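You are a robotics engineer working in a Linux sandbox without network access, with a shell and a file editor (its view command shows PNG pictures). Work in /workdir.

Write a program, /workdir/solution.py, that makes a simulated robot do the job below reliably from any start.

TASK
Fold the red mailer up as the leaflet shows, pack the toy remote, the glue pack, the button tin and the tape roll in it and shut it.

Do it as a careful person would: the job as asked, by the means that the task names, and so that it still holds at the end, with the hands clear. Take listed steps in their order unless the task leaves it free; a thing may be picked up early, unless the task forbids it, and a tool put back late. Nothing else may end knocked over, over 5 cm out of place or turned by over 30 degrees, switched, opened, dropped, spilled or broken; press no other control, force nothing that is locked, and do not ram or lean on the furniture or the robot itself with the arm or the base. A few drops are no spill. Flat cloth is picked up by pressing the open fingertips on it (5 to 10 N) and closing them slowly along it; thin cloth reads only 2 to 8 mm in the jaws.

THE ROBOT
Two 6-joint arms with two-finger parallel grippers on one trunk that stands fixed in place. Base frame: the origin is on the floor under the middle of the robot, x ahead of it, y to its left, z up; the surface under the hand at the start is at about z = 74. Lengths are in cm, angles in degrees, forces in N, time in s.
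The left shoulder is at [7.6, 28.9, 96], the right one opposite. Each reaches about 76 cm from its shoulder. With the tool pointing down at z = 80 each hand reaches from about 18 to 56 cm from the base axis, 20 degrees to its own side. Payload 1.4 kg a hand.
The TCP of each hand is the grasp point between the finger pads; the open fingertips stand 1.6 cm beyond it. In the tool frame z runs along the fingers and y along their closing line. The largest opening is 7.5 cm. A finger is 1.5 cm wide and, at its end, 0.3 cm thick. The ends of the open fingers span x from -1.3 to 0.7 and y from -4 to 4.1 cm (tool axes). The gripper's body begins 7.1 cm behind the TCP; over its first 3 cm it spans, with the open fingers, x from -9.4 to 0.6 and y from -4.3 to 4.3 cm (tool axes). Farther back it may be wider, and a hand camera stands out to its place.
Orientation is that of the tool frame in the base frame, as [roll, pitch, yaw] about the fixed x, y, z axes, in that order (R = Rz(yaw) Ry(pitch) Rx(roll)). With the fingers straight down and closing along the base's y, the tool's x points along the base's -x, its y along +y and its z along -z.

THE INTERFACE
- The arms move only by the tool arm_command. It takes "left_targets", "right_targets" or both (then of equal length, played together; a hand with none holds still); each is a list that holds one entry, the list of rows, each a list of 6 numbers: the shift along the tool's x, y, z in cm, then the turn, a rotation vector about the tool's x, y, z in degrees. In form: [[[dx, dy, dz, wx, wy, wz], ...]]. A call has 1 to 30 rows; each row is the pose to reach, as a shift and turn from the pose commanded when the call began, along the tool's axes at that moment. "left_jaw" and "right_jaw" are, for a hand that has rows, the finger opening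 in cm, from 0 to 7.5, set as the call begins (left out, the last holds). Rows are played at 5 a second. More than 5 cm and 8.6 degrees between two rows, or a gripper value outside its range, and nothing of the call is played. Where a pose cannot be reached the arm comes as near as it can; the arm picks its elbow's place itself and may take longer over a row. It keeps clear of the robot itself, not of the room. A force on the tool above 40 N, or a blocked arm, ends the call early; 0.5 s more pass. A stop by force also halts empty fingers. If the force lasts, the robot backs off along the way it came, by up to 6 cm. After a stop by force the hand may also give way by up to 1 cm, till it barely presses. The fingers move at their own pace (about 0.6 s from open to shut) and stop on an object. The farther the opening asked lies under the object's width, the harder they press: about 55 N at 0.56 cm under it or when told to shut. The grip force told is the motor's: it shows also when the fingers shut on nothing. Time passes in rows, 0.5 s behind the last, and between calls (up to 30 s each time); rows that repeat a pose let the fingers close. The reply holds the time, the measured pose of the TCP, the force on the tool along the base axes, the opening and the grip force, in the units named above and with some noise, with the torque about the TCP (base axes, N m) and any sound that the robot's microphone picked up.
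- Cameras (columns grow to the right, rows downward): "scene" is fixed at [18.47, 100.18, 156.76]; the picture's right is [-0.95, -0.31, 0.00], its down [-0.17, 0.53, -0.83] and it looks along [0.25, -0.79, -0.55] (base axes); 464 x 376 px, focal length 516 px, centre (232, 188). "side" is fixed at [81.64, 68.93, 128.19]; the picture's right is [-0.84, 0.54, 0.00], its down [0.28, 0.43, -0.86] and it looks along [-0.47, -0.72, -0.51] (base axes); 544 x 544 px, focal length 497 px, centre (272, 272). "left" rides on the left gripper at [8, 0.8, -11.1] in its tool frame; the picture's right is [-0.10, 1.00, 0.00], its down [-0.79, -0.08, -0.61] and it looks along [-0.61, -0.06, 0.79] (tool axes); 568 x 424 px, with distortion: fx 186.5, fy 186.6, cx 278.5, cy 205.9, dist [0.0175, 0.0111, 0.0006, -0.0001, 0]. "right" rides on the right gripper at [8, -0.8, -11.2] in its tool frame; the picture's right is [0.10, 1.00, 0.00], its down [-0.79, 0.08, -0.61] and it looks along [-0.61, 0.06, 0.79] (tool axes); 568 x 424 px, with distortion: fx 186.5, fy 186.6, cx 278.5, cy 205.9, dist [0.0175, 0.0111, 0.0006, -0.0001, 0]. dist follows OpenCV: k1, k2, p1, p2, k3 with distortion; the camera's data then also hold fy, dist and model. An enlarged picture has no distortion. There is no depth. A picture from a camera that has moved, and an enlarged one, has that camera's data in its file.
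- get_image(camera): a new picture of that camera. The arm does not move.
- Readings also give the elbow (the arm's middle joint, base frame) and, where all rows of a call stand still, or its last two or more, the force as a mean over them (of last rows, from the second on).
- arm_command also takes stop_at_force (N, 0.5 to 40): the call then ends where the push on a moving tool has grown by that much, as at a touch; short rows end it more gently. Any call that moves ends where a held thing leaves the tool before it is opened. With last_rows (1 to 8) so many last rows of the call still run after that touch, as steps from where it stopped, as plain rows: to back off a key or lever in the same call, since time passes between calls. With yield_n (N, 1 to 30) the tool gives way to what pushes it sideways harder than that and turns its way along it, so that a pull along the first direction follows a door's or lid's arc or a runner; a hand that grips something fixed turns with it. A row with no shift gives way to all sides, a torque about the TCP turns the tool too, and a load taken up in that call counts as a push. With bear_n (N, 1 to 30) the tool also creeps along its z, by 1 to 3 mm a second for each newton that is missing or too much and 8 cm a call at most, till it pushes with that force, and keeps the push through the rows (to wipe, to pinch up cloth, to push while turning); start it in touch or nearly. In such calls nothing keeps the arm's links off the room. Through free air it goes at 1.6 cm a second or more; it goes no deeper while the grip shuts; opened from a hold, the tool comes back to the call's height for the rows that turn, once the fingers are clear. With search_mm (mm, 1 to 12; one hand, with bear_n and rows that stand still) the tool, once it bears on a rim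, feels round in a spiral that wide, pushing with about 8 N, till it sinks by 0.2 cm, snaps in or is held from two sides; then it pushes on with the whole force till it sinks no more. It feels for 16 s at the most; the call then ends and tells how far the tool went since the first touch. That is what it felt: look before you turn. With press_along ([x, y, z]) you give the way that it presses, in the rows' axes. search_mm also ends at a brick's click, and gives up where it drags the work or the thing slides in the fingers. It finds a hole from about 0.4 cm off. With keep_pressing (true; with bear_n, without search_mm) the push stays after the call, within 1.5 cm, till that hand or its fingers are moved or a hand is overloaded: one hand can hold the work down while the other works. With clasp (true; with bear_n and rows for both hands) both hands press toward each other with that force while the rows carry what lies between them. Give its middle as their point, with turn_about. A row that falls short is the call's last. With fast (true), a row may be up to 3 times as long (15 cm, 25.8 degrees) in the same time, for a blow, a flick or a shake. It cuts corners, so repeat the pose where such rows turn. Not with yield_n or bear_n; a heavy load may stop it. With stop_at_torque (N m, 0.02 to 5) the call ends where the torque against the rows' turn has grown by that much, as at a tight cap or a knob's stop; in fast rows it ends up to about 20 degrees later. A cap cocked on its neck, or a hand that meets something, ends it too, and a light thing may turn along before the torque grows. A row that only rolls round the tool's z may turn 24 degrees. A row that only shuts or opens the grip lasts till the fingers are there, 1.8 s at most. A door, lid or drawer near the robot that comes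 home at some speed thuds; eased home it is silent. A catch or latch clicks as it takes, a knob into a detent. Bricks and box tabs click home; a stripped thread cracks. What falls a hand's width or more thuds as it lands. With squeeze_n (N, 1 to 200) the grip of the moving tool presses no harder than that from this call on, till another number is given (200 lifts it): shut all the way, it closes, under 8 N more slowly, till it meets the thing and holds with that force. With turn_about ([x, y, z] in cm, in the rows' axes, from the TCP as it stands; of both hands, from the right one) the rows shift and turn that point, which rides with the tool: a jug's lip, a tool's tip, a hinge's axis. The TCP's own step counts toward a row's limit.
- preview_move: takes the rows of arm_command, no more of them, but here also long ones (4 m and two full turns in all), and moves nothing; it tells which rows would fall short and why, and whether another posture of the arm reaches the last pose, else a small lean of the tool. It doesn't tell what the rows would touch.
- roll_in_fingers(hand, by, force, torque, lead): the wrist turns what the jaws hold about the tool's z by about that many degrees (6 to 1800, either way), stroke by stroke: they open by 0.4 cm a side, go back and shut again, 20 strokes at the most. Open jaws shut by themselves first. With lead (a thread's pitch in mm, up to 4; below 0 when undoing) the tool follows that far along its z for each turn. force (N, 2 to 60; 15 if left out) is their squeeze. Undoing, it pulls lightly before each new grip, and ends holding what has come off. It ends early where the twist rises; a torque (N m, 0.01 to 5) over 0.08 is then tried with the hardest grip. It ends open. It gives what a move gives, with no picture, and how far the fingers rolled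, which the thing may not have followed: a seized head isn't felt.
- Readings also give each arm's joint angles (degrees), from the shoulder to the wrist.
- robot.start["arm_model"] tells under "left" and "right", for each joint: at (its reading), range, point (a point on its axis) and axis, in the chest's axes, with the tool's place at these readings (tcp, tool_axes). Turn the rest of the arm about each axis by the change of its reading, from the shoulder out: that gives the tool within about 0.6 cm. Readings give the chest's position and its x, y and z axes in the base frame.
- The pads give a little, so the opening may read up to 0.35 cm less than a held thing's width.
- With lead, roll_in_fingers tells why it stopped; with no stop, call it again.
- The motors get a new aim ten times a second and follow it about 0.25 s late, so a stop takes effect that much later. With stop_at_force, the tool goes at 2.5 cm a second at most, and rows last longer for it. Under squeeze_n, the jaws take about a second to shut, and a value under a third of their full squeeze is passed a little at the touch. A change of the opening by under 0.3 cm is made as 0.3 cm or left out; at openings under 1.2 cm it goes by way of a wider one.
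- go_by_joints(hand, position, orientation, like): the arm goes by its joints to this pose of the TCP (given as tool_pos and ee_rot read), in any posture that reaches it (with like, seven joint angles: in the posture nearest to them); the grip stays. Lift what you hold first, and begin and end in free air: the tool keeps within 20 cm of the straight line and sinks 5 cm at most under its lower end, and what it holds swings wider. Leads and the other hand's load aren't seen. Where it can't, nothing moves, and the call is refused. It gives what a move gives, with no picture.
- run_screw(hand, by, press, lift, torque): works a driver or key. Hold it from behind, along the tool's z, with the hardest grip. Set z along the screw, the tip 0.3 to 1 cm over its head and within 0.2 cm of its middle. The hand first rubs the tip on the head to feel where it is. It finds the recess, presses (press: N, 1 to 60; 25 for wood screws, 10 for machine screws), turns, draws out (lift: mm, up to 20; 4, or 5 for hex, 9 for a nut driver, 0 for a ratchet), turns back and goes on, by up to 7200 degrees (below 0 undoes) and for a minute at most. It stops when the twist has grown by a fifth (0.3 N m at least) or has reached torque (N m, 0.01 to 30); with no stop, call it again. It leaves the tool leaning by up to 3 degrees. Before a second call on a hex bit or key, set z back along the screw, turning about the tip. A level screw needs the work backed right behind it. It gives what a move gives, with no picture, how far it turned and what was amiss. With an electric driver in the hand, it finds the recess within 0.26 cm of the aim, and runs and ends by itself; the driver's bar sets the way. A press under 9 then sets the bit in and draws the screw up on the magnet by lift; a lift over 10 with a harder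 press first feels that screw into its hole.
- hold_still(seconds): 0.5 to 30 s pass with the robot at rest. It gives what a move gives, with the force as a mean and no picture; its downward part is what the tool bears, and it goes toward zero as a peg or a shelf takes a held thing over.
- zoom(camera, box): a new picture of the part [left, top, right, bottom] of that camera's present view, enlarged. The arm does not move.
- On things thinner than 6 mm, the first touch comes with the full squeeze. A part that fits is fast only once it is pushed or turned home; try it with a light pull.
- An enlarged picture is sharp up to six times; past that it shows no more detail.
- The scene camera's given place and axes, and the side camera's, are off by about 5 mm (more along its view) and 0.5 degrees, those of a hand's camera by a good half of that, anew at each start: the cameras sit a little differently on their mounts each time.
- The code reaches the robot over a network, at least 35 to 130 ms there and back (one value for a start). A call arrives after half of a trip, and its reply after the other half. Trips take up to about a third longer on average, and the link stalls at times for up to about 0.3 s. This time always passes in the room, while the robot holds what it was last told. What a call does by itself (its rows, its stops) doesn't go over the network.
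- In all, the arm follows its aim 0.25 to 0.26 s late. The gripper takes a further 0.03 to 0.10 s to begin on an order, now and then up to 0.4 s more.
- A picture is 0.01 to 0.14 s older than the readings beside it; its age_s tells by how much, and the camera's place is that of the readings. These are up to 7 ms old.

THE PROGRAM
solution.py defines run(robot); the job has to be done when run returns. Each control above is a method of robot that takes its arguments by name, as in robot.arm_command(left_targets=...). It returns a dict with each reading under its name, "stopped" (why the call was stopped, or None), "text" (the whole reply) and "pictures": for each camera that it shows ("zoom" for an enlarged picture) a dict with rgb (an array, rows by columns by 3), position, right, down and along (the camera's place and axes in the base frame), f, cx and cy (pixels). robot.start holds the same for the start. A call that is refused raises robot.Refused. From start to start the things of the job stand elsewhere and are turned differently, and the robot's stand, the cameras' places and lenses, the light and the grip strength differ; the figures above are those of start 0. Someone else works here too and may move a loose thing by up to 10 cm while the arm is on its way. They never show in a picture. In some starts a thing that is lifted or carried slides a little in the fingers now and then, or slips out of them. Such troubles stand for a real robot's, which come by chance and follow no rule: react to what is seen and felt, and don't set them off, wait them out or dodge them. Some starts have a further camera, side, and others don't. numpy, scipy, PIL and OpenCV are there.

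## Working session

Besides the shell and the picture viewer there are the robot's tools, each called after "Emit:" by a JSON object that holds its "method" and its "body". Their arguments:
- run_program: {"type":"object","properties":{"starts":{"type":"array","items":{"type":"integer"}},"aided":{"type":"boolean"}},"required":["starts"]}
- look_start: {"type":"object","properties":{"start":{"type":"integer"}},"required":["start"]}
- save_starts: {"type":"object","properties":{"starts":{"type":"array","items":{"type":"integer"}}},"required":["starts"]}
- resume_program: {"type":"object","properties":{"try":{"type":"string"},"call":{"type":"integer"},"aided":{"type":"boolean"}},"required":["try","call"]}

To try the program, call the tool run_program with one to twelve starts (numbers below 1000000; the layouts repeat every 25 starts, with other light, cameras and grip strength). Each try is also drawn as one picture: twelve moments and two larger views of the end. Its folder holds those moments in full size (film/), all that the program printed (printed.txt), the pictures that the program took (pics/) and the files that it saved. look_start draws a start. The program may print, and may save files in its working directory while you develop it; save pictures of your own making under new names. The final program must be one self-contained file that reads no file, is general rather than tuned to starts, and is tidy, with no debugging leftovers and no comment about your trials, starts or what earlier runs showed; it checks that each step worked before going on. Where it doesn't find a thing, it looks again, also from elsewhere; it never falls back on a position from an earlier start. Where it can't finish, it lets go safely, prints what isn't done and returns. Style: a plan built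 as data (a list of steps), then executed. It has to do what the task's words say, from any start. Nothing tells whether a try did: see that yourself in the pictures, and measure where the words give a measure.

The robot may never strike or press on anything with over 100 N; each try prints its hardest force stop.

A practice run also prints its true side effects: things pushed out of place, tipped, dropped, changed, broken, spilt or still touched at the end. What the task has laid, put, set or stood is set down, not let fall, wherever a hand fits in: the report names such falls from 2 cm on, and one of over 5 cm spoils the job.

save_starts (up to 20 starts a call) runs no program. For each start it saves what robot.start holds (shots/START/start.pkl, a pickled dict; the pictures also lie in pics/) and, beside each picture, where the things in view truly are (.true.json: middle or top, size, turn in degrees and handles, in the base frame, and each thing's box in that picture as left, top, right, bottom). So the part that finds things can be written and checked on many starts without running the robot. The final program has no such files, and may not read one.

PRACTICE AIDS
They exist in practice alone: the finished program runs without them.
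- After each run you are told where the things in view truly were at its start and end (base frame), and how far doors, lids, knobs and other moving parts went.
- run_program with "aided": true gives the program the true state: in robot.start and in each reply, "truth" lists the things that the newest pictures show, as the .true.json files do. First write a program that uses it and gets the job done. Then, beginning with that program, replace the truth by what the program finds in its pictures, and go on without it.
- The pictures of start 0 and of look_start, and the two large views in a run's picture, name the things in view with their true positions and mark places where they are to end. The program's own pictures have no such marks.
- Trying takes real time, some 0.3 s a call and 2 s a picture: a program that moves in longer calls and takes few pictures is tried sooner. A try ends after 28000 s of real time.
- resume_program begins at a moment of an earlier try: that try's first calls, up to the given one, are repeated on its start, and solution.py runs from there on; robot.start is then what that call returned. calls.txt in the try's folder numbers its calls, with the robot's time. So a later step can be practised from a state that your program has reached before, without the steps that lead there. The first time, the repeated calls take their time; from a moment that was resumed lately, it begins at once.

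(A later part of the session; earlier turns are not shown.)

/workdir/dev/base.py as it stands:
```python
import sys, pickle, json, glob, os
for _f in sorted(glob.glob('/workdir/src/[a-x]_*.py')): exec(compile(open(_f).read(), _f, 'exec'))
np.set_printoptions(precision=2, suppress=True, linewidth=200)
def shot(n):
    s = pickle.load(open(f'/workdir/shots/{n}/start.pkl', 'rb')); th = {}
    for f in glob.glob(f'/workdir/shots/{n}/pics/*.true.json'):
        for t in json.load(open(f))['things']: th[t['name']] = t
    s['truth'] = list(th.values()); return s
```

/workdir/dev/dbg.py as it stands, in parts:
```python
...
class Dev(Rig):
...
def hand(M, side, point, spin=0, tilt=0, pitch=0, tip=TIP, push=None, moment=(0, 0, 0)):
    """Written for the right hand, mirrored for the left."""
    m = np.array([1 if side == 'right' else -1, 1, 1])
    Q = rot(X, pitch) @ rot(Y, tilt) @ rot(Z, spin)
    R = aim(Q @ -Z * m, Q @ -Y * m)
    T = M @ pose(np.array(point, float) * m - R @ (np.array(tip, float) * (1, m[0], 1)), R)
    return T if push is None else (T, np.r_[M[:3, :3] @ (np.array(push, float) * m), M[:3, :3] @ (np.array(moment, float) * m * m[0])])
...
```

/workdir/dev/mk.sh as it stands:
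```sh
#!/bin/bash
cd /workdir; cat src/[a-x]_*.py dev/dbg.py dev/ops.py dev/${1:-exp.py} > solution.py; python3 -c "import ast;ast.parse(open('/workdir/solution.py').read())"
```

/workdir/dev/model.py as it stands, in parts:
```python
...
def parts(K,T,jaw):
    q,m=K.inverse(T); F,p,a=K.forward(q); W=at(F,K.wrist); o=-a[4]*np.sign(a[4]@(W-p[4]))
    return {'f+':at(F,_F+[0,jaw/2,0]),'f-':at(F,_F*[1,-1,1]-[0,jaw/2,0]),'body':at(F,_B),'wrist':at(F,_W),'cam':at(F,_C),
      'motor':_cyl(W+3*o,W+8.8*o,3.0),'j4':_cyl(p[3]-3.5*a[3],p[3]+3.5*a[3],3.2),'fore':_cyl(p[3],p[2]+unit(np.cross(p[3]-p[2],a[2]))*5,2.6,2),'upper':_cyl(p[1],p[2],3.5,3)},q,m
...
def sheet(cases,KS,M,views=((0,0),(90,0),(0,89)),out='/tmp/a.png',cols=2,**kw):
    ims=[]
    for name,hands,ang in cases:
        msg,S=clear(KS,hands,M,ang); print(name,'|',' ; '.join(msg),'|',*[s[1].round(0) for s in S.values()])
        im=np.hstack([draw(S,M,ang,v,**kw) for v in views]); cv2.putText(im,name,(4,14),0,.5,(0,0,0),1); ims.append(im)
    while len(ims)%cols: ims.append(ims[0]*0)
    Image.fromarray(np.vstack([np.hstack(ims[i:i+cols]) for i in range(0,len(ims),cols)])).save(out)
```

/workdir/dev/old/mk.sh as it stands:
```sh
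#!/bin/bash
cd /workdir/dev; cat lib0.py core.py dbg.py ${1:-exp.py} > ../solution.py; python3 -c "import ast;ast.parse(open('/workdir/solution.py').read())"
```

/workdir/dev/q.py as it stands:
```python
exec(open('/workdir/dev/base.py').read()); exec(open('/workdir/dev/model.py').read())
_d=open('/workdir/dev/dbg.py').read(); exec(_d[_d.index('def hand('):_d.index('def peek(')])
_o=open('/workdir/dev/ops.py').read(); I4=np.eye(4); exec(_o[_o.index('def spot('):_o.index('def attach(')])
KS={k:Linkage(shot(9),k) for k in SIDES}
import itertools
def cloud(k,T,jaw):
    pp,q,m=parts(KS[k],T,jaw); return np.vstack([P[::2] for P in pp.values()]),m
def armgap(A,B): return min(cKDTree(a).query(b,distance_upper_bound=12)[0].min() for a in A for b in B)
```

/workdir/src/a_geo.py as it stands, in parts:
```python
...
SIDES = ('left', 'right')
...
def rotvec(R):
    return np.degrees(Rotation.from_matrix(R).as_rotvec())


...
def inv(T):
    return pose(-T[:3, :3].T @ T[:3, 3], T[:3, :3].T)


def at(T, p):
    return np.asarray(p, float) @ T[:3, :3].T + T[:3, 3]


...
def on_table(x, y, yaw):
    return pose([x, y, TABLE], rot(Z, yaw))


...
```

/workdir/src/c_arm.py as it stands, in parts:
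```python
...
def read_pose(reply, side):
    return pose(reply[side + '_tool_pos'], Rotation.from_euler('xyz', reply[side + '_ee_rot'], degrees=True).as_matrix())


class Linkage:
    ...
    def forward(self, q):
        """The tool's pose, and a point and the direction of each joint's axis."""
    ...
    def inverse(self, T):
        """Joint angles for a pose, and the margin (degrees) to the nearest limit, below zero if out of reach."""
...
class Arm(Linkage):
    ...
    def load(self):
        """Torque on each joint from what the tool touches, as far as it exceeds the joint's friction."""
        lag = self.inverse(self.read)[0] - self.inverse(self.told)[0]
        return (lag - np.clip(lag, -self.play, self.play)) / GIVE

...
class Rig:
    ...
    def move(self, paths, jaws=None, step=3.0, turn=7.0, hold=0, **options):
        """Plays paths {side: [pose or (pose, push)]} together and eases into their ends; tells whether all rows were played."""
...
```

```bash
cd /workdir; cat > /tmp/ev.py <<'E'
exec(open('/workdir/dev/q.py').read())
D=pickle.load(open('runs/039_start9/prev.pkl','rb')); import collections
res=collections.defaultdict(list); S0={k:parts(KS[k],read_pose(shot(9),k),7.5)[0] for k in SIDES}; print({k:read_pose(shot(9),k)[:3,3] for k in SIDES})
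def near(k,T):
    S=parts(KS[k],T,7.5)[0]
    return min((cKDTree(A).query(B)[0].min(),a,b) for a,A in S.items() for b,B in S0['left' if k=='right' else 'right'].items())
for P,t in D:
    for k in SIDES:
        m=re.search(k+r' hand would fall short: [^(]*\(row (\d+): ([^;]*)',t)
        if not m: g=near(k,P[k][28]); res['ok'].append(round(g[0],1)); continue
        r,why=int(m[1]),m[2]
        if 'other arm' in why and r>2:
            g=near(k,P[k][r-2]); res[tuple(x[0] if x in('f+','f-') else x for x in g[1:])].append(round(g[0],1))
        elif 'body' in why:
            T=P[k][r-1]; pp=parts(KS[k],T,7.5)[0]; print('body',k,r,{n:round(Q[:,0].min(),1) for n,Q in pp.items() if n in('cam','wrist','motor','j4')},at(T,KS[k].wrist))
for k,v in res.items(): print(k,np.array(sorted(v))[:30])
E
python3 /tmp/ev.py
```

```text
{'left': array([28.9 , 16.9 , 98.66]), 'right': array([ 31.5 , -10.81,  95.12])}
body right 1 {'wrist': np.float64(20.1), 'cam': np.float64(12.9), 'motor': np.float64(24.6), 'j4': np.float64(15.9)} [ 24.11 -26.43  95.5 ]
body left 1 {'wrist': np.float64(19.6), 'cam': np.float64(13.4), 'motor': np.float64(24.2), 'j4': np.float64(15.7)} [23.61 23.02 94.53]
body left 1 {'wrist': np.float64(22.3), 'cam': np.float64(14.9), 'motor': np.float64(26.8), 'j4': np.float64(18.3)} [26.16 28.42 94.7 ]
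body right 1 {'wrist': np.float64(21.5), 'cam': np.float64(14.9), 'motor': np.float64(26.0), 'j4': np.float64(18.6)} [ 25.49 -17.77  94.02]
body left 1 {'wrist': np.float64(21.8), 'cam': np.float64(15.4), 'motor': np.float64(26.0), 'j4': np.float64(17.3)} [25.82 26.56 91.76]
body right 2 {'wrist': np.float64(25.3), 'cam': np.float64(16.1), 'motor': np.float64(30.0), 'j4': np.float64(21.9)} [ 28.87 -23.55  89.9 ]
body left 1 {'wrist': np.float64(22.0), 'cam': np.float64(15.3), 'motor': np.float64(26.3), 'j4': np.float64(17.6)} [25.97 26.44 96.5 ]
body right 1 {'wrist': np.float64(18.7), 'cam': np.float64(12.9), 'motor': np.float64(22.8), 'j4': np.float64(14.9)} [ 22.84 -18.51  93.24]
body right 1 {'wrist': np.float64(23.1), 'cam': np.float64(15.1), 'motor': np.float64(27.8), 'j4': np.float64(19.3)} [ 27.   -26.2   93.51]
body right 1 {'wrist': np.float64(19.6), 'cam': np.float64(12.6), 'motor': np.float64(23.9), 'j4': np.float64(15.2)} [ 23.59 -23.84  93.33]
body left 1 {'wrist': np.float64(22.0), 'cam': np.float64(14.6), 'motor': np.float64(26.6), 'j4': np.float64(18.1)} [25.92 28.27 89.9 ]
body left 1 {'wrist': np.float64(22.1), 'cam': np.float64(13.2), 'motor': np.float64(27.0), 'j4': np.float64(18.7)} [25.8  26.88 94.5 ]
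body right 1 {'wrist': np.float64(19.9), 'cam': np.float64(12.6), 'motor': np.float64(24.4), 'j4': np.float64(15.9)} [ 23.85 -28.4   93.66]
ok [0.  0.  0.1 0.1 0.1 0.1 0.1 0.1 0.1 0.1 0.1 0.1 0.1 0.1 0.1 0.1 0.1 0.1 0.1 0.1 0.1 0.1 0.1 0.1 0.1 0.1 0.1 0.1 0.1 0.1]
('motor', 'f') [0.1 0.1 0.2 0.2 0.3 0.3 0.4 0.5 0.5 1.  1.  1.1 1.5 1.6 2.  2.4 2.4 2.4 2.4 2.5 2.9 3.  3.  3.2 3.4 4.  4.  4.1 4.1 4.3]
('cam', 'f') [ 2.9  5.6 10.7 13.8]
('f', 'f') [ 4.   6.8  7.5 11.8 11.9]
('j4', 'motor') [5.2 7.3]
('wrist', 'f') [3.4]
('j4', 'cam') [2.2]
('j4', 'f') [ 0.2  8.5 12.7]
('motor', 'cam') [3.1]
```

```bash
cd /workdir; cat > dev/t1.py <<'E'
def run(robot):
    G = Dev(robot); M = G.M = on_table(36, 0, -90); rng = np.random.default_rng(1); out = []
    def rows(k, Ts): return [[[*D[:3, 3].tolist(), *rotvec(D[:3, :3]).tolist()] for D in (inv(G.arms[k].told) @ T for T in Ts)]]
    draw = lambda: ((0, rng.uniform(-7, 9), rng.uniform(3, 9)), rng.choice([0, 0, 90, 90, rng.uniform(-90, 100)]), rng.uniform(-5, 40), rng.uniform(-20, 40))
    G.move({'right': hand(M, 'right', (30, 0, 14), 0, 10, 10)})
    for i in range(14):
        while True:
            p = draw(); L = hand(M, 'left', np.add(p[0], (3, 0, 0)), *p[1:])
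            if G.arms['left'].inverse(L)[1] > 10: break
        jaw = (0, 7.5)[i % 2]
        if not G.move({'left': L}, {'left': jaw}): continue
        n = 0
        while n < 22:
            p = draw(); P = [hand(M, 'right', np.add(p[0], (u, 0, 0)), *p[1:]) for u in np.r_[26, np.linspace(19, -2.6, 28)]]
            if min(G.arms['right'].inverse(T)[1] for T in P[::4]) < 8: continue
            n += 1; r = robot.preview_move(right_targets=rows('right', P))
            out.append((G.arms['left'].told.copy(), G.arms['left'].read.copy(), jaw, P, r['text']))
    pickle.dump(out, open('prev.pkl', 'wb'))
E
bash dev/mk.sh t1.py; cat > /tmp/ev.py <<'E'
exec(open('/workdir/dev/q.py').read())
D=pickle.load(open(sorted(glob.glob('runs/*/prev.pkl'))[-1],'rb')); import collections
res=collections.defaultdict(list)
def near(L,jaw,T):
    S=parts(KS['right'],T,7.5)[0]
    return min((cKDTree(A).query(B)[0].min(),a,b) for a,A in S.items() for b,B in parts(KS['left'],L,jaw)[0].items())
for L,Lr,jaw,P,t in D:
    m=re.search(r'\(row (\d+): ([^;]*)',t)
    if not m: g=near(L,jaw,P[28]); res['ok'].append(round(g[0],1)); continue
    r,why=int(m[1]),m[2]
    if 'other arm' in why and r>2:
        g=near(L,jaw,P[r-2]); res[tuple(x[0] if x in('f+','f-') else x for x in g[1:])+(jaw,)].append(round(g[0],1))
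for k,v in sorted(res.items(),key=str): print(k,np.array(sorted(v))[:40])
E
```

```text
(no output)
```

Emit:
{"method": "run_program", "body": {"starts": [9], "aided": true}}

```text
start 9: the program ran to its end; ended at 71 s after 323 calls; force stops 0; side effects: none; picture: runs/040_start9/film.png
truly, at the start (base frame, cm): red mailer middle [42.2, 4.6, 74.1], turned -92.0 degrees; toy remote middle [46.3, 36.3, 75.7], turned -5.0 degrees; red mailer inside top [42.6, 4.6, 74.3], turned -92.0 degrees; glue pack middle [49.2, -38.2, 75.8], turned -130.0 degrees; button tin middle [39.8, -32.4, 75.8], turned -122.0 degrees; tape roll middle [33.4, 37.8, 75.7], turned 83.0 degrees; red mailer right front ear middle [33.6, -8.0, 74.1], turned to -0.0 degrees (shut 90.0, open 0.0); red mailer right wall top middle [41.7, -12.4, 74.1], turned to 0.0 degrees (shut 90.0, open 0.0); red mailer right outer wall middle [41.8, -9.2, 74.1], turned to -0.0 degrees (shut 90.0, open 0.0); red mailer right inner wall middle [41.5, -15.6, 74.1], turned to 0.0 degrees (shut 90.0, open 0.0); red mailer left front ear middle [34.5, 17.7, 74.1], turned to -0.0 degrees (shut 90.0, open 0.0); red mailer front wall middle [34.0, 4.9, 74.1], turned to -0.0 degrees (shut 90.0, open 0.0); red mailer right back ear middle [50.0, -8.6, 74.1], turned to 0.0 degrees (shut 90.0, open 0.0); red mailer left outer wall middle [42.7, 18.3, 74.1], turned to -0.0 degrees (shut 90.0, open 0.0); red mailer left wall top middle [42.8, 21.6, 74.1], turned to 0.0 degrees (shut 90.0, open 0.0); red mailer left inner wall middle [42.9, 24.7, 74.1], turned to 0.0 degrees (shut 90.0, open 0.0)
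truly, at the end (base frame, cm): red mailer middle [42.2, 4.6, 74.1], turned -92.0 degrees; toy remote middle [46.3, 36.3, 75.7], turned -5.0 degrees; red mailer inside top [42.6, 4.6, 74.3], turned -92.0 degrees; glue pack middle [49.2, -38.2, 75.8], turned -130.0 degrees; button tin middle [39.8, -32.4, 75.8], turned -122.0 degrees; tape roll middle [33.4, 37.8, 75.7], turned 83.0 degrees; red mailer front wall middle [34.0, 4.9, 74.1], turned to -0.0 degrees (shut 90.0, open 0.0); red mailer right front ear middle [33.6, -8.0, 74.1], turned to -0.0 degrees (shut 90.0, open 0.0); red mailer left front ear middle [34.5, 17.7, 74.1], turned to -0.0 degrees (shut 90.0, open 0.0); goods board middle [44.1, -35.0, 74.4], turned -122.0 degrees; red mailer right outer wall middle [41.8, -9.2, 74.1], turned to -0.0 degrees (shut 90.0, open 0.0); red mailer right wall top middle [41.7, -12.4, 74.1], turned to 0.0 degrees (shut 90.0, open 0.0); red mailer left outer wall middle [42.7, 18.3, 74.1], turned to -0.0 degrees (shut 90.0, open 0.0); red mailer right inner wall middle [41.5, -15.6, 74.1], turned to 0.0 degrees (shut 90.0, open 0.0); red mailer back wall middle [50.6, 4.3, 74.1], turned to -0.0 degrees (shut 90.0, open 0.0); red mailer left wall top middle [42.8, 21.6, 74.1], turned to 0.0 degrees (shut 90.0, open 0.0)
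truly, parts that move: red mailer right front ear turns from 90 (shut) to 0 (open) degrees: -0 at the start, -0 to -0 on the way, -0 at the end; red mailer right wall top turns from 90 (shut) to 0 (open) degrees: 0 at the start, 0 to 0 on the way, 0 at the end; red mailer right outer wall turns from 90 (shut) to 0 (open) degrees: -0 at the start, -0 to -0 on the way, -0 at the end; red mailer right inner wall turns from 90 (shut) to 0 (open) degrees: 0 at the start, 0 to 0 on the way, 0 at the end; red mailer left front ear turns from 90 (shut) to 0 (open) degrees: -0 at the start, -0 to -0 on the way, -0 at the end; red mailer front wall turns from 90 (shut) to 0 (open) degrees: -0 at the start, -0 to -0 on the way, -0 at the end; red mailer right back ear turns from 90 (shut) to 0 (open) degrees: 0 at the start, 0 to 0 on the way, 0 at the end; red mailer left outer wall turns from 90 (shut) to 0 (open) degrees: -0 at the start, -0 to -0 on the way, -0 at the end
```

```bash
cd /workdir; python3 /tmp/ev.py
```

```text
ok [0.  0.  0.  0.  0.  0.  0.  0.  0.  0.  0.  0.  0.  0.  0.  0.  0.  0.  0.  0.  0.  0.  0.  0.  0.  0.1 0.1 0.1 0.1 0.1 0.1 0.1 0.1 0.1 0.1 0.1 0.1 0.1 0.1 0.1]
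('body', 'body', 0) [0.1 0.1 0.1 0.4 0.4]
('body', 'body', 7.5) [0.  0.1 0.4]
('body', 'cam', 0) [0.1]
('body', 'f', 0) [0.1 0.1 0.1 0.1 0.1 0.2]
('body', 'f', 7.5) [0.  0.1 0.1 0.1 0.1 0.1 0.1 0.1 0.1 0.1 0.1 0.1 0.1 0.1 0.1 0.2 0.2 0.2 0.2 0.3 0.4]
('body', 'wrist', 7.5) [0.]
('cam', 'body', 7.5) [0.5]
('cam', 'cam', 0) [0.5]
('cam', 'motor', 7.5) [0.5]
('cam', 'wrist', 0) [0.1 0.2]
('f', 'body', 0) [0.  0.1 0.1 0.1 0.1 0.1 0.1 0.1 0.2 0.4]
('f', 'body', 7.5) [0.  0.  0.  0.1 0.1 0.1 0.1 0.1 0.1 0.1 0.1 0.1 0.1 0.1 0.1 0.1 0.2 0.2]
('f', 'cam', 0) [0.1 0.1 0.7]
('f', 'f', 0) [0.  0.  0.  0.  0.  0.  0.1 0.1 0.1 0.1 0.1 0.1 0.1 0.1 0.1 0.1 0.1 0.1 0.1 0.2 0.2 0.4]
('f', 'f', 7.5) [0.  0.  0.  0.  0.  0.  0.  0.  0.1 0.1 0.1 0.1 0.1 0.1 0.1 0.1 0.1 0.1 0.1 0.1 0.1 0.1 0.1 0.1 0.1 0.1 0.1 0.1 0.1 0.1 0.1 0.1 0.2 1.3]
('f', 'wrist', 0) [0.1 0.2 0.2 0.2 0.2]
('f', 'wrist', 7.5) [0.1 0.3 0.3 0.5]
('j4', 'motor', 0) [1.9]
('j4', 'motor', 7.5) [1.8 1.8 1.9]
('motor', 'body', 0) [0.4]
('motor', 'cam', 0) [0.3 0.3 0.4]
('motor', 'cam', 7.5) [0.4 0.4]
('motor', 'f', 7.5) [0.5 0.9 1.  1.1 1.2]
('motor', 'j4', 0) [1.8]
('motor', 'motor', 0) [0.4 0.6 0.7 0.9 1.  1.  1.1]
('motor', 'motor', 7.5) [0.3 0.4 0.6 0.7 0.8 0.9 0.9 1.1 1.2]
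('wrist', 'body', 0) [0.5]
('wrist', 'cam', 0) [0.2 0.2]
('wrist', 'f', 0) [0.1 0.2]
('wrist', 'f', 7.5) [0.1 0.1 0.5]
('wrist', 'motor', 7.5) [0.4]
```

```bash
cd /workdir; cat > /tmp/ev2.py <<'E'
exec(open('/workdir/dev/q.py').read())
D=pickle.load(open(sorted(glob.glob('runs/*/prev.pkl'))[-1],'rb')); import collections
print(collections.Counter(re.sub(r'[\d.]+','#',t)[:110] for *_,t in D).most_common(6))
def feats(L,T):
    out=[]
    def seg(k,T):
        q,m=KS[k].inverse(T); F,p,a=KS[k].forward(q); W=at(F,KS[k].wrist); s=np.linspace(0,1,12)[:,None]
        return dict(tcp=F[None,:3,3],roll=W+s*(at(F,[-4.4,0,-6])-W),last=W+s*(p[3]-W),fore=p[3]+s*(p[2]-p[3]))
    A,B=seg('left',L),seg('right',T)
    return {(a,b):np.linalg.norm(A[a][:,None]-B[b][None],axis=-1).min() for a in A for b in B}
R=[];OK=[]
for L,Lr,jaw,P,t in D:
    m=re.search(r'\(row (\d+): ([^;]*); short by ([\d.]+)',t)
    if not m: OK+=[feats(L,T) for T in P[4::4]]
    elif 'other arm' in m[2] and int(m[1])>2: R.append(feats(L,P[int(m[1])-1])); OK+=[feats(L,T) for T in P[1:int(m[1])-1][::-3]]
print(len(R),len(OK))
for k in R[0]: print(k,'ok min',np.percentile([f[k] for f in OK],[0,1,5]),'refused',np.percentile([f[k] for f in R],[0,10,25,50,90]))
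E
python3 /tmp/ev2.py
```

```text
[('every row is in reach', 125), ('right hand would fall short: row #, #, # (row #: the arm would meet the other arm; short by # cm and # degrees', 16), ('right hand would fall short: row #, # (row #: the arm would meet the other arm; short by # cm and # degrees; n', 14), ('right hand would fall short: row #, #, #, #, #, #, # (row #: the arm would meet the other arm; short by # cm a', 13), ('right hand would fall short: row #, #, #, # (row #: the arm would meet the other arm; short by # cm and # degr', 13), ('right hand would fall short: row #, #, #, #, #, # (row #: the arm would meet the other arm; short by # cm and ', 12)]
179 2057
('tcp', 'tcp') ok min [1.28 3.65 6.08] refused [ 1.98  5.11  7.09  9.96 17.16]
('tcp', 'roll') ok min [3.42 5.68 8.19] refused [ 3.02  7.    9.15 11.36 16.57]
('tcp', 'last') ok min [11.99 14.54 17.02] refused [11.92 15.91 17.44 19.87 23.81]
('tcp', 'fore') ok min [19.04 21.05 23.37] refused [18.76 22.37 24.33 26.06 30.27]
('roll', 'tcp') ok min [4.62 6.59 9.15] refused [ 4.62  8.22  9.31 12.08 17.22]
('roll', 'roll') ok min [1.54 5.35 7.7 ] refused [ 0.96  5.46  7.11  9.07 13.26]
('roll', 'last') ok min [ 9.66 11.28 12.93] refused [ 9.   10.78 11.9  12.93 15.03]
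('roll', 'fore') ok min [13.04 14.69 16.28] refused [12.51 14.25 15.07 16.36 19.15]
('last', 'tcp') ok min [14.18 15.92 17.82] refused [14.06 16.1  18.25 20.38 24.89]
('last', 'roll') ok min [10.19 11.63 12.88] refused [ 9.53 11.14 11.85 12.7  15.1 ]
('last', 'last') ok min [11.85 12.78 13.89] refused [11.19 12.19 12.75 13.38 15.74]
('last', 'fore') ok min [10.01 13.83 15.59] refused [11.19 13.55 14.33 15.57 18.29]
('fore', 'tcp') ok min [21.32 22.59 24.2 ] refused [21.   22.86 24.69 26.85 30.94]
('fore', 'roll') ok min [10.23 14.7  16.29] refused [ 9.84 14.22 15.04 16.19 19.24]
('fore', 'last') ok min [ 7.99 13.82 15.34] refused [ 7.38 13.56 14.29 15.05 18.43]
('fore', 'fore') ok min [ 8.05 13.8  15.76] refused [ 7.43 13.56 14.57 16.02 18.95]
```

```bash
cd /workdir; cat > dev/t1.py <<'E'
exec(open('/workdir/dev/model.py').read())
def run(robot):
    G = Dev(robot); M = G.M = on_table(36, 0, -90); rng = np.random.default_rng(int(abs(robot.start['left_tool_pos'][0]) * 100)); out = []
    draw = lambda: ((0, rng.uniform(-7, 9), rng.uniform(4, 9)), rng.choice([0, 0, 90, 90, rng.uniform(-60, 100)]), rng.uniform(-5, 40), rng.uniform(-20, 35))
    def cl(k, T, jaw): return np.vstack([P[::2] for P in parts(G.arms[k], T, jaw)[0].values()])
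    G.move({'right': hand(M, 'right', (28, 0, 10), 0, 10, 10)})
    for i in range(9):
        while True:
            p = draw(); L = hand(M, 'left', np.add(p[0], (3, 0, 0)), *p[1:])
            if G.arms['left'].inverse(L)[1] > 10: break
        jaw = (0, 7.5)[i % 2]
        if not G.move({'left': L}, {'left': jaw}, step=4.5, turn=8): continue
        n = 0; tree = cKDTree(cl('left', G.arms['left'].read, jaw))
        while n < 5:
            p = draw(); rj = rng.choice([0, 7.5]); P = [hand(M, 'right', np.add(p[0], (u, 0, 0)), *p[1:]) for u in np.arange(26, -6, -0.7)]
            if min(G.arms['right'].inverse(T)[1] for T in P[::6]) < 8: continue
            g = [tree.query(cl('right', T, rj), distance_upper_bound=10)[0].min() for T in P[::2]]
            if min(g) > 1.2 or g[0] < 8: continue
            last = 2 * next(j for j, x in enumerate(g) if x < 1.2); first = 2 * next(j for j, x in enumerate(g) if x < 8)
            n += 1; G.move({'right': [P[0], P[first]]}, {'right': rj}, step=4.5, turn=8)
            ok = G.move({'right': P[first:last]})
            out.append((ok, G.arms['left'].told.copy(), G.arms['left'].read.copy(), jaw, G.arms['right'].read.copy(), rj))
            G.move({'right': P[0]}, step=4.5)
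    pickle.dump(out, open('probe.pkl', 'wb'))
E
bash dev/mk.sh t1.py; cat > /tmp/ev.py <<'E'
exec(open('/workdir/dev/q.py').read())
D=sum([pickle.load(open(f,'rb')) for f in glob.glob('runs/*/probe.pkl')],[]); import collections
res=collections.defaultdict(list)
def near(L,jaw,T,rj):
    S=parts(KS['right'],T,rj)[0]
    return min((cKDTree(A).query(B)[0].min(),a,b) for a,A in S.items() for b,B in parts(KS['left'],L,jaw)[0].items())
for ok,L,Lr,jaw,R,rj in D:
    g=near(Lr,jaw,R,rj); res[(ok,)+tuple(sorted(x[0] if x in('f+','f-') else x for x in g[1:]))].append(round(g[0],1))
for k,v in sorted(res.items(),key=str): print(k,np.array(sorted(v))[:40])
E
```

```text
(no output)
```

Emit:
{"method": "run_program", "body": {"starts": [9,3], "aided": true}}

```text
start 9: the program ran to its end; ended at 357 s after 130 calls; force stops 0; side effects: none; picture: runs/041_start9/film.png
truly, at the start (base frame, cm): red mailer middle [42.2, 4.6, 74.1], turned -92.0 degrees; toy remote middle [46.3, 36.3, 75.7], turned -5.0 degrees; red mailer inside top [42.6, 4.6, 74.3], turned -92.0 degrees; glue pack middle [49.2, -38.2, 75.8], turned -130.0 degrees; button tin middle [39.8, -32.4, 75.8], turned -122.0 degrees; tape roll middle [33.4, 37.8, 75.7], turned 83.0 degrees; red mailer right front ear middle [33.6, -8.0, 74.1], turned to -0.0 degrees (shut 90.0, open 0.0); red mailer right wall top middle [41.7, -12.4, 74.1], turned to 0.0 degrees (shut 90.0, open 0.0); red mailer right outer wall middle [41.8, -9.2, 74.1], turned to -0.0 degrees (shut 90.0, open 0.0); red mailer right inner wall middle [41.5, -15.6, 74.1], turned to 0.0 degrees (shut 90.0, open 0.0); red mailer left front ear middle [34.5, 17.7, 74.1], turned to -0.0 degrees (shut 90.0, open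 0.0); red mailer front wall middle [34.0, 4.9, 74.1], turned to -0.0 degrees (shut 90.0, open 0.0); red mailer right back ear middle [50.0, -8.6, 74.1], turned to 0.0 degrees (shut 90.0, open 0.0); red mailer left outer wall middle [42.7, 18.3, 74.1], turned to -0.0 degrees (shut 90.0, open 0.0); red mailer left wall top middle [42.8, 21.6, 74.1], turned to 0.0 degrees (shut 90.0, open 0.0); red mailer left inner wall middle [42.9, 24.7, 74.1], turned to 0.0 degrees (shut 90.0, open 0.0)
truly, at the end (base frame, cm): red mailer middle [42.2, 4.6, 74.1], turned -92.0 degrees; toy remote middle [46.3, 36.3, 75.7], turned -5.0 degrees; red mailer inside top [42.6, 4.6, 74.3], turned -92.0 degrees; glue pack middle [49.2, -38.2, 75.8], turned -130.0 degrees; button tin middle [39.8, -32.4, 75.8], turned -122.0 degrees; tape roll middle [33.4, 37.8, 75.7], turned 83.0 degrees; red mailer front wall middle [34.0, 4.9, 74.1], turned to -0.0 degrees (shut 90.0, open 0.0); red mailer back wall middle [50.6, 4.3, 74.1], turned to -0.0 degrees (shut 90.0, open 0.0); goods board middle [44.1, -35.0, 74.4], turned -122.0 degrees; red mailer right inner wall middle [41.5, -15.6, 74.1], turned to 0.0 degrees (shut 90.0, open 0.0); red mailer right outer wall middle [41.8, -9.2, 74.1], turned to -0.0 degrees (shut 90.0, open 0.0); red mailer right wall top middle [41.7, -12.4, 74.1], turned to 0.0 degrees (shut 90.0, open 0.0); red mailer right front ear middle [33.6, -8.0, 74.1], turned to -0.0 degrees (shut 90.0, open 0.0); red mailer left outer wall middle [42.7, 18.3, 74.1], turned to -0.0 degrees (shut 90.0, open 0.0); red mailer left front ear middle [34.5, 17.7, 74.1], turned to -0.0 degrees (shut 90.0, open 0.0); red mailer right back ear middle [50.0, -8.6, 74.1], turned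 to 0.0 degrees (shut 90.0, open 0.0)
truly, parts that move: red mailer right front ear turns from 90 (shut) to 0 (open) degrees: -0 at the start, -0 to -0 on the way, -0 at the end; red mailer right wall top turns from 90 (shut) to 0 (open) degrees: 0 at the start, 0 to 0 on the way, 0 at the end; red mailer right outer wall turns from 90 (shut) to 0 (open) degrees: -0 at the start, -0 to -0 on the way, -0 at the end; red mailer right inner wall turns from 90 (shut) to 0 (open) degrees: 0 at the start, 0 to 0 on the way, 0 at the end; red mailer left front ear turns from 90 (shut) to 0 (open) degrees: -0 at the start, -0 to -0 on the way, -0 at the end; red mailer front wall turns from 90 (shut) to 0 (open) degrees: -0 at the start, -0 to -0 on the way, -0 at the end; red mailer right back ear turns from 90 (shut) to 0 (open) degrees: 0 at the start, 0 to 0 on the way, 0 at the end; red mailer left outer wall turns from 90 (shut) to 0 (open) degrees: -0 at the start, -0 to -0 on the way, -0 at the end
  !! call 45 right hand out of reach, approached as far as the arm can: row 8 (row 8: the arm would meet the other arm; short by 0.4 cm and 0.0 degrees)
  !! call 48 right hand out of reach, approached as far as the arm can: row 11 (row 11: the arm would meet the other arm; short by 0.9 cm and 0.0 degrees)
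  !! call 84 right hand out of reach, approached as far as the arm can: row 12 (row 12: the arm would meet the other arm; short by 0.7 cm and 0.0 degrees)
  !! call 98 left hand out of reach, approached as far as the arm can: row 5 (row 5: the arm would meet the robot's body; short by 0.7 cm and 1.0 degrees)
  !! call 104 right hand out of reach, approached as far as the arm can: row 9 (row 9: the arm would meet the other arm; short by 0.4 cm and 0.0 degrees)

start 3: the program ran to its end; ended at 419 s after 145 calls; force stops 0; side effects: none; picture: runs/041_start3/film.png
truly, at the start (base frame, cm): red mailer middle [38.8, -1.6, 74.1], turned -68.0 degrees; toy remote middle [60.8, 41.3, 75.7], turned 68.0 degrees; red mailer inside top [39.1, -1.4, 74.3], turned -68.0 degrees; glue pack middle [45.5, -34.9, 75.8], turned -104.0 degrees; button tin middle [34.5, -33.7, 75.8], turned -96.0 degrees; tape roll middle [55.5, 29.4, 75.7], turned 156.0 degrees; red mailer right front ear middle [36.1, -16.6, 74.1], turned to -0.0 degrees (shut 90.0, open 0.0); red mailer front wall middle [31.1, -4.7, 74.1], turned to -0.0 degrees (shut 90.0, open 0.0); red mailer right outer wall middle [44.0, -14.3, 74.1], turned to -0.0 degrees (shut 90.0, open 0.0); red mailer right wall top middle [45.2, -17.3, 74.1], turned to 0.0 degrees (shut 90.0, open 0.0); red mailer right inner wall middle [46.4, -20.2, 74.1], turned to 0.0 degrees (shut 90.0, open 0.0); red mailer left front ear middle [26.3, 7.2, 74.1], turned to -0.0 degrees (shut 90.0, open 0.0); red mailer right back ear middle [51.2, -10.4, 74.1], turned to 0.0 degrees (shut 90.0, open 0.0); red mailer back wall middle [46.5, 1.6, 74.1], turned to -0.0 degrees (shut 90.0, open 0.0); red mailer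 left outer wall middle [33.6, 11.2, 74.1], turned to -0.0 degrees (shut 90.0, open 0.0); goods board middle [39.5, -34.2, 74.4], turned -96.0 degrees
truly, at the end (base frame, cm): red mailer middle [38.8, -1.6, 74.1], turned -68.0 degrees; toy remote middle [60.8, 41.3, 75.7], turned 68.0 degrees; red mailer inside top [39.1, -1.4, 74.3], turned -68.0 degrees; glue pack middle [45.5, -34.9, 75.8], turned -104.0 degrees; button tin middle [34.5, -33.8, 75.8], turned -96.0 degrees; tape roll middle [55.5, 29.4, 75.7], turned 156.0 degrees; red mailer back wall middle [46.5, 1.6, 74.1], turned to -0.0 degrees (shut 90.0, open 0.0); red mailer right front ear middle [36.1, -16.6, 74.1], turned to -0.0 degrees (shut 90.0, open 0.0); goods board middle [39.5, -34.2, 74.4], turned -96.0 degrees; red mailer left back ear middle [41.5, 13.4, 74.1], turned to 0.0 degrees (shut 90.0, open 0.0); red mailer left outer wall middle [33.6, 11.2, 74.1], turned to -0.0 degrees (shut 90.0, open 0.0); red mailer right inner wall middle [46.4, -20.2, 74.1], turned to 0.0 degrees (shut 90.0, open 0.0); red mailer front wall middle [31.1, -4.7, 74.1], turned to -0.0 degrees (shut 90.0, open 0.0); red mailer right wall top middle [45.2, -17.3, 74.1], turned to 0.0 degrees (shut 90.0, open 0.0); red mailer right outer wall middle [44.0, -14.3, 74.1], turned to -0.0 degrees (shut 90.0, open 0.0); red mailer lid middle [54.0, 4.6, 74.1], turned to -0.0 degrees (shut 90.0, open 0.0)
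truly, parts that move: red mailer right front ear turns from 90 (shut) to 0 (open) degrees: -0 at the start, -0 to -0 on the way, -0 at the end; red mailer front wall turns from 90 (shut) to 0 (open) degrees: -0 at the start, -0 to -0 on the way, -0 at the end; red mailer right outer wall turns from 90 (shut) to 0 (open) degrees: -0 at the start, -0 to -0 on the way, -0 at the end; red mailer right wall top turns from 90 (shut) to 0 (open) degrees: 0 at the start, 0 to 0 on the way, 0 at the end; red mailer right inner wall turns from 90 (shut) to 0 (open) degrees: 0 at the start, 0 to 0 on the way, 0 at the end; red mailer left front ear turns from 90 (shut) to 0 (open) degrees: -0 at the start, -0 to -0 on the way, -0 at the end; red mailer right back ear turns from 90 (shut) to 0 (open) degrees: 0 at the start, 0 to 0 on the way, 0 at the end; red mailer back wall turns from 90 (shut) to 0 (open) degrees: -0 at the start, -0 to -0 on the way, -0 at the end
  !! call 46 right hand out of reach, approached as far as the arm can: row 2 (row 2: the arm would meet the robot's body; short by 1.4 cm and 0.0 degrees)
  !! call 77 right hand out of reach, approached as far as the arm can: row 10 (row 10: the arm would meet the other arm; short by 0.7 cm and 0.0 degrees)
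  !! call 80 right hand out of reach, approached as far as the arm can: row 8 (row 8: the arm would meet the other arm; short by 0.4 cm and 0.0 degrees)
  !! call 109 right hand out of reach, approached as far as the arm can: row 10 (row 10: the arm would meet the other arm; short by 0.4 cm and 0.0 degrees)
```

```bash
cd /workdir; python3 /tmp/ev.py
```

```text
(False, 'body', 'f') [0.2]
(False, 'f', 'motor') [1.5]
(False, 'f', 'wrist') [1.2]
(False, 'motor', 'motor') [1.  1.1 1.2 1.2]
(True, 'body', 'body') [0.2 0.2 0.6 0.7 0.9 1.1 1.4]
(True, 'body', 'cam') [1.5]
(True, 'body', 'f') [0.1 0.1 0.1 0.1 0.1 0.1 0.2 0.2 0.2 0.2 0.2 0.2 0.5 0.5 0.6 0.7 0.8 0.9 0.9 0.9 1.  1.  1.  1.1 1.2 1.3 1.3]
(True, 'body', 'wrist') [0.3]
(True, 'cam', 'f') [1.2]
(True, 'f', 'f') [0.  0.1 0.1 0.1 0.1 0.1 0.1 0.1 0.1 0.1 0.1 0.1 0.1 0.1 0.1 0.2 0.2 0.2 0.2 0.3 0.3 0.4 0.4 0.5 0.5 0.6 0.6 1.2 1.2 1.3 1.9]
(True, 'f', 'wrist') [0.1 0.3 0.9 1.  1.6]
(True, 'motor', 'motor') [0.6 1.1 1.3 1.3 1.4]
```

```bash
cd /workdir; python3 - <<'E'
exec(open('/workdir/dev/q.py').read())
M=on_table(39,2.5,-90)
L=hand(M,'left',(0,4.5,0.3),45,35,-15); R=hand(M,'right',(3.5,-12.6,5),90,0,5,(0,3.75,1.6))
R2=hand(M,'right',(2.83,-10.2,2.83),90,0,12,(0,1.75,1.6))
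for R in (R,R2):
    A=parts(KS['left'],L,0); B=parts(KS['right'],R,7.5); print(A[1],B[1])
    print(sorted((round(cKDTree(P).query(Q)[0].min(),1),a,b) for a,P in A[0].items() for b,Q in B[0].items())[:8])
sheet([('a',{'left':(L,0),'right':(R,7.5)},{})],KS,M,cols=1,size=440,scale=6)
E
ls runs/038_start9/film
```

```text
[ 23.58  63.86  64.75  48.86  52.37 -15.8 ] [ 55.99  36.95  95.77  44.48  94.14 -34.11]
[(np.float64(6.3), 'cam', 'f-'), (np.float64(6.6), 'fore', 'motor'), (np.float64(7.0), 'body', 'f-'), (np.float64(7.8), 'cam', 'body'), (np.float64(7.8), 'upper', 'motor'), (np.float64(8.7), 'f-', 'f-'), (np.float64(8.9), 'body', 'body'), (np.float64(9.0), 'upper', 'j4')]
[ 23.58  63.86  64.75  48.86  52.37 -15.8 ] [ 58.71  38.21 100.24  35.25 100.23 -31.86]
[(np.float64(5.6), 'cam', 'f-'), (np.float64(7.0), 'body', 'f-'), (np.float64(7.0), 'cam', 'body'), (np.float64(8.4), 'upper', 'motor'), (np.float64(8.5), 'f-', 'f-'), (np.float64(8.7), 'fore', 'motor'), (np.float64(9.1), 'body', 'body'), (np.float64(9.7), 'cam', 'wrist')]
a | l.f+/floor 0.0 ; l.f+/back 0.2 ; l.f-/floor 0.0 ; l.f-/back 0.4 | [ 24.  64.  65.  49.  52. -16.] [ 59.  38. 100.  35. 100. -32.]
00_23s.png
01_31s.png
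02_37s.png
03_43s.png
04_48s.png
05_54s.png
06_59s.png
07_64s.png
08_70s.png
09_77s.png
10_83s.png
11_85s.png
```

View /tmp/a.png

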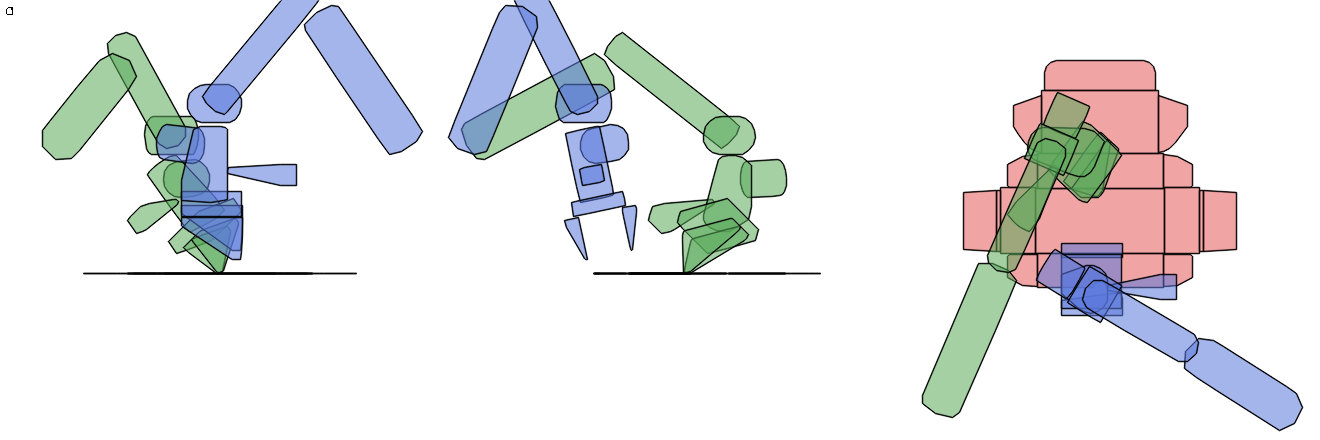

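```bash
cd /workdir; cat > dev/t1.py <<'E'
def run(robot):
    G = Dev(robot); M = G.M = on_table(38, 0, -90); rng = np.random.default_rng(1); out = []
    def rows(k, Ts): return [[[*D[:3, 3].tolist(), *rotvec(D[:3, :3]).tolist()] for D in (inv(G.arms[k].told) @ T for T in Ts)]]
    draw = lambda a, b: ((0, rng.uniform(a, b), rng.uniform(2, 7)), rng.choice([0, 0, 90, 90, rng.uniform(-30, 100)]), rng.uniform(-5, 40), rng.uniform(-20, 30))
    G.move({'right': hand(M, 'right', (30, 0, 14), 0, 10, 10)})
    for i in range(14):
        far, near = ((1, 10), (-14, -4))[::1 if i % 3 else -1]
        while True:
            p = draw(*far); L = hand(M, 'left', np.add(p[0], (0, 0, 1)), *p[1:])
            if G.arms['left'].inverse(L)[1] > 10: break
        if not G.move({'left': L}, {'left': 0}): continue
        n = 0
        while n < 22:
            p = draw(*near); P = [hand(M, 'right', np.add(p[0], (u, 0, 0)), *p[1:]) for u in np.r_[22, np.linspace(15, -6.6, 28)]]
            if min(G.arms['right'].inverse(T)[1] for T in P[::4]) < 8: continue
            n += 1; r = robot.preview_move(right_targets=rows('right', P))
            out.append((G.arms['left'].told.copy(), G.arms['left'].read.copy(), 0, P, r['text']))
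    pickle.dump(out, open('prev.pkl', 'wb'))
E
bash dev/mk.sh t1.py; cat > /tmp/ev.py <<'E'
exec(open('/workdir/dev/q.py').read())
D=pickle.load(open(sorted(glob.glob('runs/*/prev.pkl'))[-1],'rb')); import collections
res=collections.defaultdict(list); LK=('motor','j4','fore','upper')
def near(L,jaw,T):
    S=parts(KS['right'],T,7.5)[0]
    return min((cKDTree(A).query(B)[0].min(),a,b) for a,A in S.items() for b,B in parts(KS['left'],L,jaw)[0].items() if a in LK or b in LK)
for L,Lr,jaw,P,t in D:
    m=re.search(r'\(row (\d+): ([^;]*)',t)
    if not m: g=near(L,jaw,P[28]); res[('ok',)+g[1:]].append(round(g[0],1)); continue
    r,why=int(m[1]),m[2]
    if 'other arm' in why and r>2:
        g=near(L,jaw,P[r-2]); res[tuple(x[0] if x in('f+','f-') else x for x in g[1:])].append(round(g[0],1))
for k,v in sorted(res.items(),key=str): print(k,np.array(sorted(v))[:8 if k[0]=='ok' else 40])
E
```

```text
(no output)
```

Emit:
{"method": "run_program", "body": {"starts": [9], "aided": true}}

```text
start 9: the program ran to its end; ended at 69 s after 323 calls; force stops 0; side effects: none; picture: runs/042_start9/film.png
truly, at the start (base frame, cm): red mailer middle [42.2, 4.6, 74.1], turned -92.0 degrees; toy remote middle [46.3, 36.3, 75.7], turned -5.0 degrees; red mailer inside top [42.6, 4.6, 74.3], turned -92.0 degrees; glue pack middle [49.2, -38.2, 75.8], turned -130.0 degrees; button tin middle [39.8, -32.4, 75.8], turned -122.0 degrees; tape roll middle [33.4, 37.8, 75.7], turned 83.0 degrees; red mailer right front ear middle [33.6, -8.0, 74.1], turned to -0.0 degrees (shut 90.0, open 0.0); red mailer right wall top middle [41.7, -12.4, 74.1], turned to 0.0 degrees (shut 90.0, open 0.0); red mailer right outer wall middle [41.8, -9.2, 74.1], turned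 to -0.0 degrees (shut 90.0, open 0.0); red mailer right inner wall middle [41.5, -15.6, 74.1], turned to 0.0 degrees (shut 90.0, open 0.0); red mailer left front ear middle [34.5, 17.7, 74.1], turned to -0.0 degrees (shut 90.0, open 0.0); red mailer front wall middle [34.0, 4.9, 74.1], turned to -0.0 degrees (shut 90.0, open 0.0); red mailer right back ear middle [50.0, -8.6, 74.1], turned to 0.0 degrees (shut 90.0, open 0.0); red mailer left outer wall middle [42.7, 18.3, 74.1], turned to -0.0 degrees (shut 90.0, open 0.0); red mailer left wall top middle [42.8, 21.6, 74.1], turned to 0.0 degrees (shut 90.0, open 0.0); red mailer left inner wall middle [42.9, 24.7, 74.1], turned to 0.0 degrees (shut 90.0, open 0.0)
truly, at the end (base frame, cm): red mailer middle [42.2, 4.6, 74.1], turned -92.0 degrees; toy remote middle [46.3, 36.3, 75.7], turned -5.0 degrees; red mailer inside top [42.6, 4.6, 74.3], turned -92.0 degrees; glue pack middle [49.2, -38.2, 75.8], turned -130.0 degrees; button tin middle [39.8, -32.4, 75.8], turned -122.0 degrees; tape roll middle [33.4, 37.8, 75.7], turned 83.0 degrees; red mailer back wall middle [50.6, 4.3, 74.1], turned to -0.0 degrees (shut 90.0, open 0.0); red mailer right outer wall middle [41.8, -9.2, 74.1], turned to -0.0 degrees (shut 90.0, open 0.0); red mailer right back ear middle [50.0, -8.6, 74.1], turned to 0.0 degrees (shut 90.0, open 0.0); red mailer front wall middle [34.0, 4.9, 74.1], turned to -0.0 degrees (shut 90.0, open 0.0); red mailer right wall top middle [41.7, -12.4, 74.1], turned to 0.0 degrees (shut 90.0, open 0.0); red mailer right front ear middle [33.6, -8.0, 74.1], turned to -0.0 degrees (shut 90.0, open 0.0); red mailer lid middle [58.7, 4.0, 74.1], turned to -0.0 degrees (shut 90.0, open 0.0); goods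 board middle [44.1, -35.0, 74.4], turned -122.0 degrees; red mailer right inner wall middle [41.5, -15.6, 74.1], turned to 0.0 degrees (shut 90.0, open 0.0); red mailer right lid wing middle [58.3, -7.8, 74.1], turned to 0.0 degrees (shut 90.0, open 0.0)
truly, parts that move: red mailer right front ear turns from 90 (shut) to 0 (open) degrees: -0 at the start, -0 to -0 on the way, -0 at the end; red mailer right wall top turns from 90 (shut) to 0 (open) degrees: 0 at the start, 0 to 0 on the way, 0 at the end; red mailer right outer wall turns from 90 (shut) to 0 (open) degrees: -0 at the start, -0 to -0 on the way, -0 at the end; red mailer right inner wall turns from 90 (shut) to 0 (open) degrees: 0 at the start, 0 to 0 on the way, 0 at the end; red mailer left front ear turns from 90 (shut) to 0 (open) degrees: -0 at the start, -0 to -0 on the way, -0 at the end; red mailer front wall turns from 90 (shut) to 0 (open) degrees: -0 at the start, -0 to -0 on the way, -0 at the end; red mailer right back ear turns from 90 (shut) to 0 (open) degrees: 0 at the start, 0 to 0 on the way, 0 at the end; red mailer left outer wall turns from 90 (shut) to 0 (open) degrees: -0 at the start, -0 to -0 on the way, -0 at the end
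```

```bash
cd /workdir; python3 /tmp/ev.py
```

```text
('cam', 'motor') [3.2]
('fore', 'j4') [2.  2.8 3.7]
('fore', 'motor') [2.2 3.  3.4 4.7]
('j4', 'fore') [0.6 2.8 3.  3.7]
('j4', 'motor') [0.5 1.  1.  1.2 1.2 1.2 1.3 1.3 1.3 1.4 1.4 1.4 1.4 1.4 1.4 1.5 1.5 1.5 1.5 1.5 1.5 1.6 1.6 1.6 1.6 1.7 1.7 1.7 1.7 1.7 1.7 1.8 1.8 1.8 2.  2.  2.1 2.1 2.2 2.5]
('motor', 'body') [0.4 0.5 0.5 0.6 0.6 0.7 0.8 0.8]
('motor', 'cam') [0.2 0.2 0.2 0.2 0.2 0.3 0.3 0.3 0.5 0.6 0.6 0.6 0.8 1.3 1.7 2.1]
('motor', 'f') [0.5 0.5 1. ]
('motor', 'fore') [1.9]
('motor', 'j4') [0.9 1.2 1.2 1.3 1.3 1.4 1.5 1.5 1.5 1.5 1.6 1.7 1.7 1.8 1.8 1.8 1.8 1.8 1.9 1.9 1.9 2. ]
('motor', 'motor') [0.3 0.4 0.5 0.5 0.6 0.7 0.7 0.8 0.8 0.9 0.9 0.9 1.  1.  1.  1.1 1.1 1.2 1.2 1.2]
('motor', 'wrist') [0.2 0.5 0.5 0.5 0.6 0.6 0.6 0.8 0.8 0.8 0.9 0.9 0.9 0.9 1.  1.  1.1 1.1 1.1 1.1 1.1 1.2 1.2 1.2 1.4 1.4 1.5 1.6 2.1]
('ok', 'cam', 'motor') [1.6 2.9 3.1 3.6 3.6 5.1 7.6 8.4]
('ok', 'f+', 'motor') [8.2]
('ok', 'fore', 'motor') [1.7 2.  2.4 2.4 2.6 3.3 4.2]
('ok', 'j4', 'fore') [1.3 1.4 1.4 1.5 1.7 2.4 3.  3.1]
('ok', 'j4', 'j4') [2.9 5. ]
('ok', 'j4', 'motor') [1.6 1.6 2.9 3.1 3.2 3.2 3.7 3.8]
('ok', 'j4', 'upper') [4.6 4.8 6.2 6.4 6.9 7.2]
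('ok', 'motor', 'body') [1.6 2.1 4.1]
('ok', 'motor', 'cam') [0.2 0.3 0.5 1.  2.1 2.5 3.  3.1]
('ok', 'motor', 'fore') [2.9 3.2 3.4 3.6 3.6 4.5 5.1 6.2]
('ok', 'motor', 'j4') [1.1 1.6 2.  2.6 2.9 3.  3.7 6.1]
('ok', 'motor', 'upper') [3.3 3.9 4.2 5.6 6.6 6.7 7.2 8.2]
('ok', 'motor', 'wrist') [1.5 1.8 2.  3.  5.2]
('ok', 'wrist', 'motor') [1.8 3. ]
('wrist', 'motor') [1.2 1.2 1.3 1.3 1.5 1.5 1.8]
```

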